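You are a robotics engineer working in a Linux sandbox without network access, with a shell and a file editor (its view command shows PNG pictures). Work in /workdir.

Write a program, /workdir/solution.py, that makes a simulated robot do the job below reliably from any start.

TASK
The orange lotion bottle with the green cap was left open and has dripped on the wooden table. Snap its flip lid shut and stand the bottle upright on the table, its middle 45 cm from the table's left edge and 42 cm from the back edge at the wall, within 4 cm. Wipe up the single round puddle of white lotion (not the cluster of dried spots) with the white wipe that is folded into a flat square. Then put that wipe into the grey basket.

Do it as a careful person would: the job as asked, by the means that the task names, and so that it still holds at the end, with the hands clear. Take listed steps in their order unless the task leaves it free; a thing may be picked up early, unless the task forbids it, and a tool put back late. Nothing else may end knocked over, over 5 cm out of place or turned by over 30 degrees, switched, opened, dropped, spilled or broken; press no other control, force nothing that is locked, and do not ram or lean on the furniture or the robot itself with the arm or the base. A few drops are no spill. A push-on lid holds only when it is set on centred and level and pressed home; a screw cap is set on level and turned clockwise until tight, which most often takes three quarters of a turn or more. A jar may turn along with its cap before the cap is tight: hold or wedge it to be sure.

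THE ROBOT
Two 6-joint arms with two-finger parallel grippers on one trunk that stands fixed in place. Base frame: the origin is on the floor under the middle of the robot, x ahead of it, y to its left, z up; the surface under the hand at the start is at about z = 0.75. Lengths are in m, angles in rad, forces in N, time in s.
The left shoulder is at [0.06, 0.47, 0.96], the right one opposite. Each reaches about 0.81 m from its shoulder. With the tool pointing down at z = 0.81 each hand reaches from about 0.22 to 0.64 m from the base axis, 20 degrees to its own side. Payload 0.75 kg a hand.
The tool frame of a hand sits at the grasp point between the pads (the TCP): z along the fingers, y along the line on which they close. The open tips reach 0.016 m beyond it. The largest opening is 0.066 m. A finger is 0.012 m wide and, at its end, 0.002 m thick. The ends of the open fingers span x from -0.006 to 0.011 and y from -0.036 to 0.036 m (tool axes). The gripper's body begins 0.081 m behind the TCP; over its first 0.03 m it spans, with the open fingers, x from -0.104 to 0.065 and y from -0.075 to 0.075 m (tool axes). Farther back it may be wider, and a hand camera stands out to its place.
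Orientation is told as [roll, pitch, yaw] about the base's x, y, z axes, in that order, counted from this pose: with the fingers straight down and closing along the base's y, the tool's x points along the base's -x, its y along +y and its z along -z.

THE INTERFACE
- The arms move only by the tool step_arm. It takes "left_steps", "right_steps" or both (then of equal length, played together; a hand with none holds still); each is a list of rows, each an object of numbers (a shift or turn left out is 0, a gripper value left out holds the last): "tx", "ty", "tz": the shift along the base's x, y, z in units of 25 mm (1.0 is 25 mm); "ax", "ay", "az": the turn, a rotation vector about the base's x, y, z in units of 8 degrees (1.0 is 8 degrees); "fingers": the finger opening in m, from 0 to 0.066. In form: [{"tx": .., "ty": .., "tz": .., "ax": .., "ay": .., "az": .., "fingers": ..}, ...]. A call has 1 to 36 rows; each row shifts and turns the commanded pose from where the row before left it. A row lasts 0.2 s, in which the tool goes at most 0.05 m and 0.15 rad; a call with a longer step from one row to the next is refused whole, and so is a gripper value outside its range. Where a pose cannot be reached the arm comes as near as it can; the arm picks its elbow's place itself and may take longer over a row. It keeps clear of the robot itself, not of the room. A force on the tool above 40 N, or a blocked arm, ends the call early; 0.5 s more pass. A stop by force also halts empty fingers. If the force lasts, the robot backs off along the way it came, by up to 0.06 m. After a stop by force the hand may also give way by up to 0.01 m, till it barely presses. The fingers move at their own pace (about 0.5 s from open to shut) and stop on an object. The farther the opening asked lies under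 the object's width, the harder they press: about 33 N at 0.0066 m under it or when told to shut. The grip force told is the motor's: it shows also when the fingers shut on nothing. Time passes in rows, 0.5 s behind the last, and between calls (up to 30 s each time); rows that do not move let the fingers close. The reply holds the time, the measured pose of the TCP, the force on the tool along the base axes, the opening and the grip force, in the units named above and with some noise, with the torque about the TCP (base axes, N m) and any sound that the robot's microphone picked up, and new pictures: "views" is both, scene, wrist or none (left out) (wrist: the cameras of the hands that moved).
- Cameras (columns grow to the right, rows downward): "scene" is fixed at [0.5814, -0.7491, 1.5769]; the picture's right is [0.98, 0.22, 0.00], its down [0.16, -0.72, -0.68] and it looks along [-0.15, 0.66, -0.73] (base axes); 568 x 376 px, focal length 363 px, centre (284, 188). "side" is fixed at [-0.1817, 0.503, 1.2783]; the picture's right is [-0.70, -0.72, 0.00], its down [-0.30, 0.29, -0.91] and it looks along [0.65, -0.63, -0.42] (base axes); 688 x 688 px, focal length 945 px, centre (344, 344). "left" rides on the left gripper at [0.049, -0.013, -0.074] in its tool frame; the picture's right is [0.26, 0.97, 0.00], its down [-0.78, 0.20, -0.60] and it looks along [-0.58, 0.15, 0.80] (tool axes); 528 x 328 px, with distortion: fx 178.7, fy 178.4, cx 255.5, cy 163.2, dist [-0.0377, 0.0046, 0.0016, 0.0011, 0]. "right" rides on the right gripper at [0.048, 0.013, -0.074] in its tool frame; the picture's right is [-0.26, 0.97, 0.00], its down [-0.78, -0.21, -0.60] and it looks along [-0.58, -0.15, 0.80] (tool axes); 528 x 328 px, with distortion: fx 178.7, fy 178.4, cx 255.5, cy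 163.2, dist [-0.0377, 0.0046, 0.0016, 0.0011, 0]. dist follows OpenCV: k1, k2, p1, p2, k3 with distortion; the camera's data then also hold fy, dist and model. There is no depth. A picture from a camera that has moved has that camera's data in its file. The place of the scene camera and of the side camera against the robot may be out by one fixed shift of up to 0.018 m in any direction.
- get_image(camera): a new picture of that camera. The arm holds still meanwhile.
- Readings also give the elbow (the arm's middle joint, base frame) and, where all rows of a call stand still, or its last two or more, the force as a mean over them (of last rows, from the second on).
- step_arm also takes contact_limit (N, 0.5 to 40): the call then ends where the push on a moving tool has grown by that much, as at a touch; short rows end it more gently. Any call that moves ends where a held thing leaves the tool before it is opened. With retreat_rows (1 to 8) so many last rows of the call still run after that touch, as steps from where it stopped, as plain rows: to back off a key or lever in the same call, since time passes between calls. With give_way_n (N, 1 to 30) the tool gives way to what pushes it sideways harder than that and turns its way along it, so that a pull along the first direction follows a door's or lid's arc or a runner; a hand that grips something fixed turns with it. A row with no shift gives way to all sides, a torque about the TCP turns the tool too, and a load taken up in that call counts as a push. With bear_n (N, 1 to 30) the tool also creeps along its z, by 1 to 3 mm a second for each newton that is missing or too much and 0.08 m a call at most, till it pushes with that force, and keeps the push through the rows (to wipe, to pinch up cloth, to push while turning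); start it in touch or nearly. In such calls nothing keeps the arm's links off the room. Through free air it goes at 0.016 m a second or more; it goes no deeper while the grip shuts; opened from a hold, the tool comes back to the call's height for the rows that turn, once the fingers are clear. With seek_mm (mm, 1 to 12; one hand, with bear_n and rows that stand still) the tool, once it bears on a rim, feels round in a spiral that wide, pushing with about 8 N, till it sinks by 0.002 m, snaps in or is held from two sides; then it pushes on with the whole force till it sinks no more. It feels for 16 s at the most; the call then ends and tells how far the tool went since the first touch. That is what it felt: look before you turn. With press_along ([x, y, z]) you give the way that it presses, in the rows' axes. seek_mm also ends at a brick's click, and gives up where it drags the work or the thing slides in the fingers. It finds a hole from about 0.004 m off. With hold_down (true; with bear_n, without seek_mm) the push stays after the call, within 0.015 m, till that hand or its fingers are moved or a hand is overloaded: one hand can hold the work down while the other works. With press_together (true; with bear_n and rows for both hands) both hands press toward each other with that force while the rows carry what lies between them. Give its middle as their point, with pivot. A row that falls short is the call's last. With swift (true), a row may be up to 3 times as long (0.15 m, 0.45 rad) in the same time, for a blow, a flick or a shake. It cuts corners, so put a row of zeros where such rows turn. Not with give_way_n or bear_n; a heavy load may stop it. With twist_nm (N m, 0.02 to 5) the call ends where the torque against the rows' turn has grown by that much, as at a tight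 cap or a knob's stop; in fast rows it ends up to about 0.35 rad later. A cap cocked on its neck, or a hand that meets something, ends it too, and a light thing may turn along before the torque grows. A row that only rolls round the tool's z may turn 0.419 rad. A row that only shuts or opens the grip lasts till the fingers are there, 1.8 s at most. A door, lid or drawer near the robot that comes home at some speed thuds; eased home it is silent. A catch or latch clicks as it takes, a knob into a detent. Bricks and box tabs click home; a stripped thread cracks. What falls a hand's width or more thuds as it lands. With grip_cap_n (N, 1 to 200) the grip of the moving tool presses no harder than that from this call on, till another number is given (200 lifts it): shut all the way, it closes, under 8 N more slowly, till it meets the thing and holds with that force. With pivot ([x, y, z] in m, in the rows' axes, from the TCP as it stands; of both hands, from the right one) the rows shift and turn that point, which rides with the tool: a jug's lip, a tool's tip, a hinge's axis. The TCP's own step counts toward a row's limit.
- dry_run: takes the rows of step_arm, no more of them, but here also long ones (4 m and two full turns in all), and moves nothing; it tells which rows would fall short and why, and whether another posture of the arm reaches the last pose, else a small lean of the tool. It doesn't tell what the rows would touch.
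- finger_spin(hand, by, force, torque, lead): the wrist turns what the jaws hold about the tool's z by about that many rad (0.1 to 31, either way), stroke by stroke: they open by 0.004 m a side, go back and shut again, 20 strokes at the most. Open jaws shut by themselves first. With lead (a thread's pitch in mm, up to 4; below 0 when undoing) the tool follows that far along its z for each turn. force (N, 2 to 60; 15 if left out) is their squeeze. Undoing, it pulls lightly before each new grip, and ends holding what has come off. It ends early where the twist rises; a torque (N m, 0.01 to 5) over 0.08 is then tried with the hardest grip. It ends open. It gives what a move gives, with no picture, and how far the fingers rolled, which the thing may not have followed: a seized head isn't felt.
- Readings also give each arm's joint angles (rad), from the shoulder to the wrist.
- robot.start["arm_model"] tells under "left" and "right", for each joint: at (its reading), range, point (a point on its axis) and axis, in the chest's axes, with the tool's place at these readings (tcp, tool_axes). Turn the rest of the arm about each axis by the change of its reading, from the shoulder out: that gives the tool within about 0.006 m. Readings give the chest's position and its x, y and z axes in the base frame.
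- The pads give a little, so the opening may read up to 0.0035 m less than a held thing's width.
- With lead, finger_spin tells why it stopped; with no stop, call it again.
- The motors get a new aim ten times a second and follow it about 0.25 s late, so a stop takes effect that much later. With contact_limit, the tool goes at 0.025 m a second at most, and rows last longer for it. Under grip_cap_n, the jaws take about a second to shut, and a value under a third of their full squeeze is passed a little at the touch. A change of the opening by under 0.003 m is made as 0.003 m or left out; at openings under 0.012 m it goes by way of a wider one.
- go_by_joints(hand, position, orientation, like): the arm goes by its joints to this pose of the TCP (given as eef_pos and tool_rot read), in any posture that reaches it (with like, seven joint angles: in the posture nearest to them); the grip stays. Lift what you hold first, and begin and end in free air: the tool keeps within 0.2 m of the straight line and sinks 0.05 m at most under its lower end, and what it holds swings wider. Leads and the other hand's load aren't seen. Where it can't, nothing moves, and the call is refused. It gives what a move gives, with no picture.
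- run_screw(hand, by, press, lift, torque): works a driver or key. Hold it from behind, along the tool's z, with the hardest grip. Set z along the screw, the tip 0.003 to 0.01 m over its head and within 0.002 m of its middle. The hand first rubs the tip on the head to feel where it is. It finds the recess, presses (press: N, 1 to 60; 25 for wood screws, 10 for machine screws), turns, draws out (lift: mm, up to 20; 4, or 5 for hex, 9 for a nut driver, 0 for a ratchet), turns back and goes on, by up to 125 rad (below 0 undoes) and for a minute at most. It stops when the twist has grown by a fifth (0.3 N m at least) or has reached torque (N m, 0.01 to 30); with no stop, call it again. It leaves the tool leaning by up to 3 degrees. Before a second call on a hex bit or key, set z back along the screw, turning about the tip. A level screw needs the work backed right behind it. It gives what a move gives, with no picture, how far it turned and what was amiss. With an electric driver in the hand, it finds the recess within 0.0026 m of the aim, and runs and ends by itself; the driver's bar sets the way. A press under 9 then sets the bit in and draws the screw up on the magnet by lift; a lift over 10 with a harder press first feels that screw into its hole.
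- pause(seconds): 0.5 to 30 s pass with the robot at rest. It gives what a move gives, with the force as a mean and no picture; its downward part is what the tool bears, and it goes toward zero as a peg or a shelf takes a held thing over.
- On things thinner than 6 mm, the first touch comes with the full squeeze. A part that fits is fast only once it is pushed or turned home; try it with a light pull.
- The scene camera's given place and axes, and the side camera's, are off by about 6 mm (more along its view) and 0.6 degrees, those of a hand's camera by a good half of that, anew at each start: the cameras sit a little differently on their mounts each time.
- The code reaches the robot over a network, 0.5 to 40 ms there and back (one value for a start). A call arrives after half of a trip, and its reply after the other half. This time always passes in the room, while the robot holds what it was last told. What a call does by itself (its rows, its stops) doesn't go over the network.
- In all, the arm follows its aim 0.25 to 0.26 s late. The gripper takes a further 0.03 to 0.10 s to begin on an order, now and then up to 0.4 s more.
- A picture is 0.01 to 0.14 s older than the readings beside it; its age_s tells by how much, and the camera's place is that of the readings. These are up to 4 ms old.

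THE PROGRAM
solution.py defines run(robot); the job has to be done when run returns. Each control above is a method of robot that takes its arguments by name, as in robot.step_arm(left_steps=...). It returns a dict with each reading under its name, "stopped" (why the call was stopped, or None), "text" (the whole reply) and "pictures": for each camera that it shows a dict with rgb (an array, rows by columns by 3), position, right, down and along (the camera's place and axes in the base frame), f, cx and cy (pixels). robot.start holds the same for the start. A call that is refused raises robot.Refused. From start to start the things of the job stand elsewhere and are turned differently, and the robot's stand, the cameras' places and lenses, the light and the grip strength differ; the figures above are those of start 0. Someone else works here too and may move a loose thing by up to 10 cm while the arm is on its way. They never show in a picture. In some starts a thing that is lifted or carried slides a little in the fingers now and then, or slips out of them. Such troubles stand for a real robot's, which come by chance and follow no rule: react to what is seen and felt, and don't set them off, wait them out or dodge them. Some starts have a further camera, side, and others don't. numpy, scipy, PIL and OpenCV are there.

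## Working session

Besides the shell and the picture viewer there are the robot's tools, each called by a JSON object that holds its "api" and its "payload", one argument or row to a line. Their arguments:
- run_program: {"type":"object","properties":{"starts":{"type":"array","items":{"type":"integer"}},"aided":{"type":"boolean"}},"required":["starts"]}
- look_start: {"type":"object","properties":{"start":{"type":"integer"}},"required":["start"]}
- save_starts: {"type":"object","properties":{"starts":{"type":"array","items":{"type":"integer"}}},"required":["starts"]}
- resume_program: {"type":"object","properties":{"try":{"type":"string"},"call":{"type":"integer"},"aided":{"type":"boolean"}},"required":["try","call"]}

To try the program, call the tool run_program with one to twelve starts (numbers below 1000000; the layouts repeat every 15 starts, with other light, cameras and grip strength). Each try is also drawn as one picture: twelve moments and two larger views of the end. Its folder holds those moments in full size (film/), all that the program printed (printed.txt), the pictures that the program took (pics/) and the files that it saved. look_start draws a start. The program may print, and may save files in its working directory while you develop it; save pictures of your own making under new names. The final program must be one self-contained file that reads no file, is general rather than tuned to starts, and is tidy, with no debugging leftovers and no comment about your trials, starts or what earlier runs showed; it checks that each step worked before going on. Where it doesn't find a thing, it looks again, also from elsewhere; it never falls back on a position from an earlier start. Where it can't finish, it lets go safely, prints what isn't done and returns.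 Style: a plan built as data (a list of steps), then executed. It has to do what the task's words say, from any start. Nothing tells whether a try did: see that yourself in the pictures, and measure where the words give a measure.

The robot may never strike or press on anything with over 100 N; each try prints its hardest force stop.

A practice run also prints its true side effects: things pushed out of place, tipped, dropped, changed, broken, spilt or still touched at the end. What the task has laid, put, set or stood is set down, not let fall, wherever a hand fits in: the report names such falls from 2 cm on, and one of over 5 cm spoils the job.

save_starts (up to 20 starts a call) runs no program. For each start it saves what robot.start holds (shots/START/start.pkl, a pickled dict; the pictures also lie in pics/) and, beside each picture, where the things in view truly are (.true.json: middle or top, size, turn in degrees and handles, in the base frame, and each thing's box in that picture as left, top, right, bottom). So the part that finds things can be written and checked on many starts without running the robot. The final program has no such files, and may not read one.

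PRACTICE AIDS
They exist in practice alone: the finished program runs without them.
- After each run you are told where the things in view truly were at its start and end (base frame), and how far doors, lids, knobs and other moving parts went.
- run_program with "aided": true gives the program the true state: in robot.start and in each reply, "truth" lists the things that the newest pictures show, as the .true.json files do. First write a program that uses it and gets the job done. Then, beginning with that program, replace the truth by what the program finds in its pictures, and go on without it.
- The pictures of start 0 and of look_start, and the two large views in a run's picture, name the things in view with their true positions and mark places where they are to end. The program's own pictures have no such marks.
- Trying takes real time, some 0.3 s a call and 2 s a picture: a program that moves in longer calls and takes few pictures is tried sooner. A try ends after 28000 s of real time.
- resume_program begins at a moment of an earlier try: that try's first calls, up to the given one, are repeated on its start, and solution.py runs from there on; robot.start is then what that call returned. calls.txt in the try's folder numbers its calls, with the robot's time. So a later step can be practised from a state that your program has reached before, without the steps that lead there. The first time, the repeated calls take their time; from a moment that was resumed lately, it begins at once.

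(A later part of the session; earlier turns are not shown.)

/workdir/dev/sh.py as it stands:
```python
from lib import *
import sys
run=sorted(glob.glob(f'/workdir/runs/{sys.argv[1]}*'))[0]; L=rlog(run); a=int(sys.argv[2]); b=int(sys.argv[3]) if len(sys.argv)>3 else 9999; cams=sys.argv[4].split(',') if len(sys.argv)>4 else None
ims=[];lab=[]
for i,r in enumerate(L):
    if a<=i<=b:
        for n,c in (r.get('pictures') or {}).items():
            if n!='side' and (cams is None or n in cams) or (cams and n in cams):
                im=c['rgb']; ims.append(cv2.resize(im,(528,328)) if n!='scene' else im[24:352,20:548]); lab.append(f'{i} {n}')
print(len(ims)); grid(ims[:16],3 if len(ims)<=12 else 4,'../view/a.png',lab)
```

View /workdir/view/a.png

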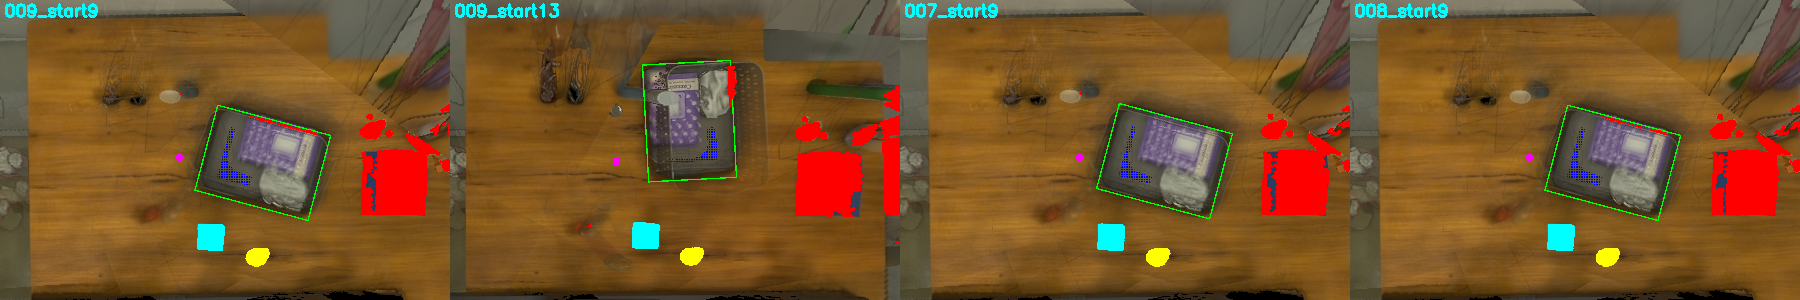

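```bash
cd /workdir/dev; sed -n 25,200p ../runs/007_start9/dbg.txt | cut -c1-210; python sh.py 007 30 200 right
```

```text
   wipe [0.339, -0.038, 0.752] 0.758 0.27
   wipe [0.339, -0.038, 0.752] 0.758 0.27
TRY 0.05 4 45 8
24 r t=49 n=1 [ 281.2 -351.6 1040.7] tilt 2.9 yaw 24.9 roll 2.0 F [5.5, 2.9, 0.6] w 0.0499 0.1  
25 r t=53 n=15 [337.1 -42.  805.3] tilt 7.0 yaw 45.4 roll -0.1 F [3.2, 3.2, 5.1] w 0.0499 0.1  
26 r t=53 n=1 [337.  -42.6 804.8] tilt 6.9 yaw 44.8 roll -0.2 F [-3.3, -4.9, -6.0] w 0.0499 0.2  
27 r t=54 n=2 [337.4 -37.8 810.3] tilt 7.2 yaw 45.1 roll -0.2 F [-1.0, -2.5, -7.6] w 0.0499 0.0  
28 r t=55 n=1 [338.9 -36.5 815.8] tilt 8.3 yaw 45.3 roll -0.1 F [11.1, 17.6, -4.3] w 0.0499 0.1  
29 r t=56 n=1 [338.5 -37.1 815.2] tilt 8.2 yaw 45.3 roll -0.2 F [10.9, 16.8, -4.3] w 0.0499 0.0 {'views': 'wrist'} 
30 r t=57 n=4 [339.  -37.7 784.5] tilt 9.0 yaw 44.8 roll 0.0 F [1.4, 4.2, 4.8] w 0.0499 0.0  
31 r t=58 n=1 [337.7 -40.5 775.5] tilt 7.5 yaw 44.8 roll 0.1 F [-10.2, -15.4, 2.7] w 0.0499 0.0  
32 r t=59 n=1 [339.  -38.3 777.4] tilt 7.9 yaw 44.8 roll 0.2 F [-5.0, -7.9, -0.3] w 0.0499 0.1  
33 r t=61 n=8 [343.6 -31.5 768.9] tilt 9.3 yaw 45.1 roll 0.4 F [-10.4, -14.4, 9.0] w 0.0499 0.0 {'bear_n': 4} 
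34 r t=61 n=1 [343.6 -31.5 768.9] tilt 9.3 yaw 45.1 roll 0.4 F [-9.1, -12.9, 8.3] w 0.0499 0.2 {'views': 'wrist'} 
35 r t=67 n=3 [344.6 -30.  768.2] tilt 9.4 yaw 45.1 roll 0.5 F [-4.1, -5.8, 9.6] w 0.003 3.1 {'bear_n': 4} 
36 r t=68 n=1 [344.6 -30.  768.2] tilt 9.4 yaw 45.1 roll 0.5 F [-3.3, -6.9, 9.5] w 0.003 2.8 {'views': 'wrist'} 
37 r t=70 n=6 [340.8 -37.2 796.4] tilt 6.1 yaw 44.8 roll -0.5 F [-1.6, -2.8, -8.0] w 0.0029 3.9  
38 r t=71 n=3 [345.  -28.9 817.3] tilt 7.5 yaw 45.3 roll -0.2 F [0.5, 0.6, -7.4] w 0.0029 3.2  
39 r t=72 n=1 [345.4 -28.8 818.4] tilt 7.7 yaw 45.3 roll -0.3 F [1.8, 2.4, -7.3] w 0.0029 3.4 {'views': 'both'} 
   wipe [0.344, -0.034, 0.8] 0.82 0.13
40 r t=73 n=4 [ 288.  -120.3  829.3] tilt 9.0 yaw 44.7 roll 0.3 F [8.9, 12.8, -4.1] w 0.0029 3.5  
41 r t=74 n=2 [ 284.9 -124.8  823.4] tilt 9.2 yaw 44.8 roll 0.4 F [3.9, 5.6, 3.7] w 0.0029 3.5  
42 r t=75 n=1 [ 283.6 -127.   817.6] tilt 8.2 yaw 45.2 roll 0.1 F [-7.7, -11.9, 2.1] w 0.0029 3.0  
43 r t=75 n=1 [ 283.4 -127.3  817.5] tilt 8.1 yaw 45.2 roll 0.1 F [-6.3, -10.2, 2.7] w 0.0029 3.3 {'views': 'both'} 
44 r t=77 n=4 [ 284.5 -130.9  778.2] tilt 8.5 yaw 45.3 roll 0.1 F [1.7, 3.8, 5.6] w 0.0029 3.2  
45 r t=78 n=5 [ 285.3 -131.4  771.4] tilt 8.4 yaw 45.3 roll -0.0 F [0.9, 1.9, 5.7] w 0.0029 3.4 {'bear_n': 3} 
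46 r t=81 n=10 [ 292.5 -210.   768.9] tilt 9.9 yaw 45.0 roll -0.0 F [5.6, 16.7, 11.4] w 0.0022 32.9 {'bear_n': 3} 
47 r t=82 n=1 [ 292.4 -210.1  768.6] tilt 10.0 yaw 45.1 roll -0.0 F [6.1, 16.4, 10.7] w 0.0022 33.2 {'views': 'wrist'} 
48 r t=83 n=7 [ 288.  -221.2  820.8] tilt 6.5 yaw 45.2 roll -0.2 F [-1.7, -1.8, -10.7] w 0.0022 32.8  
49 r t=84 n=2 [ 293.  -211.1  828.9] tilt 7.7 yaw 44.4 roll -0.0 F [-0.9, -2.1, -10.9] w 0.0022 32.7  
50 r t=86 n=3 [ 335.7 -155.6  854.8] tilt 7.6 yaw 44.8 roll -0.0 F [-8.5, -10.8, 0.4] w 0.0022 33.0  
51 r t=86 n=1 [ 336.2 -155.   855.4] tilt 7.6 yaw 44.8 roll -0.0 F [-8.9, -11.0, 0.4] w 0.0022 32.7 {'views': 'both'} 
   wipe [0.334, -0.159, 0.834] 0.857 0.11
52 r t=89 n=10 [ 283.1 -131.9  778. ] tilt 7.7 yaw 45.1 roll -0.1 F [3.5, 2.8, 5.7] w 0.0022 33.1  
53 r t=90 n=5 [ 282.2 -132.1  771.2] tilt 7.6 yaw 45.2 roll -0.2 F [1.0, 0.6, 5.6] w 0.0022 32.6 {'bear_n': 3} 
54 r t=93 n=10 [ 289.1 -211.2  768.5] tilt 9.6 yaw 45.3 roll -0.3 F [6.0, 14.6, 11.4] w 0.0022 32.9 {'bear_n': 3} 
55 r t=94 n=1 [ 289.1 -211.   768.5] tilt 9.6 yaw 45.5 roll -0.3 F [5.4, 14.2, 12.4] w 0.0022 33.3 {'views': 'wrist'} 
56 r t=96 n=7 [ 285.6 -221.7  822.5] tilt 6.2 yaw 44.9 roll -0.2 F [-2.2, -0.5, -10.7] w 0.0022 32.7  
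57 r t=96 n=2 [ 289.  -212.6  828.6] tilt 7.7 yaw 44.6 roll -0.1 F [0.2, -1.4, -8.2] w 0.0022 32.7  
58 r t=98 n=3 [ 334.2 -157.4  854.7] tilt 7.7 yaw 45.0 roll -0.0 F [-8.6, -11.7, 0.3] w 0.0022 33.6  
59 r t=98 n=1 [ 334.7 -156.8  855. ] tilt 7.7 yaw 45.0 roll -0.0 F [-8.8, -11.5, 0.2] w 0.0022 32.8 {'views': 'both'} 
   wipe [0.334, -0.16, 0.836] 0.856 0.11
60 r t=101 n=10 [ 285.  -130.8  777.9] tilt 8.2 yaw 45.1 roll -0.3 F [3.1, 2.4, 5.8] w 0.0022 32.6  
61 r t=102 n=5 [ 283.9 -131.6  770.9] tilt 7.9 yaw 45.2 roll -0.4 F [0.1, -1.6, 5.9] w 0.0022 33.0 {'bear_n': 3} 
62 r t=105 n=10 [ 290.8 -208.7  769.2] tilt 10.1 yaw 45.4 roll -0.4 F [6.3, 15.5, 10.8] w 0.0022 33.1 {'bear_n': 3} 
63 r t=106 n=1 [ 291.3 -208.9  769.2] tilt 10.2 yaw 45.4 roll -0.3 F [5.1, 15.2, 12.7] w 0.0022 32.9 {'views': 'wrist'} 
64 r t=108 n=7 [ 289.8 -220.2  822.4] tilt 5.9 yaw 44.6 roll -0.3 F [0.1, -1.2, -9.5] w 0.0022 32.7  
65 r t=108 n=2 [ 291.1 -209.4  830. ] tilt 7.5 yaw 44.8 roll -0.0 F [-0.2, -0.6, -9.1] w 0.0022 33.2  
66 r t=110 n=3 [ 334.2 -155.7  854. ] tilt 8.1 yaw 45.0 roll 0.1 F [-8.9, -11.3, 0.1] w 0.0022 32.7  
67 r t=110 n=1 [ 334.7 -155.   854.2] tilt 8.1 yaw 45.0 roll 0.1 F [-8.7, -11.2, -0.5] w 0.0022 33.0 {'views': 'both'} 
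   wipe [0.335, -0.158, 0.835] 0.854 0.11
10
```

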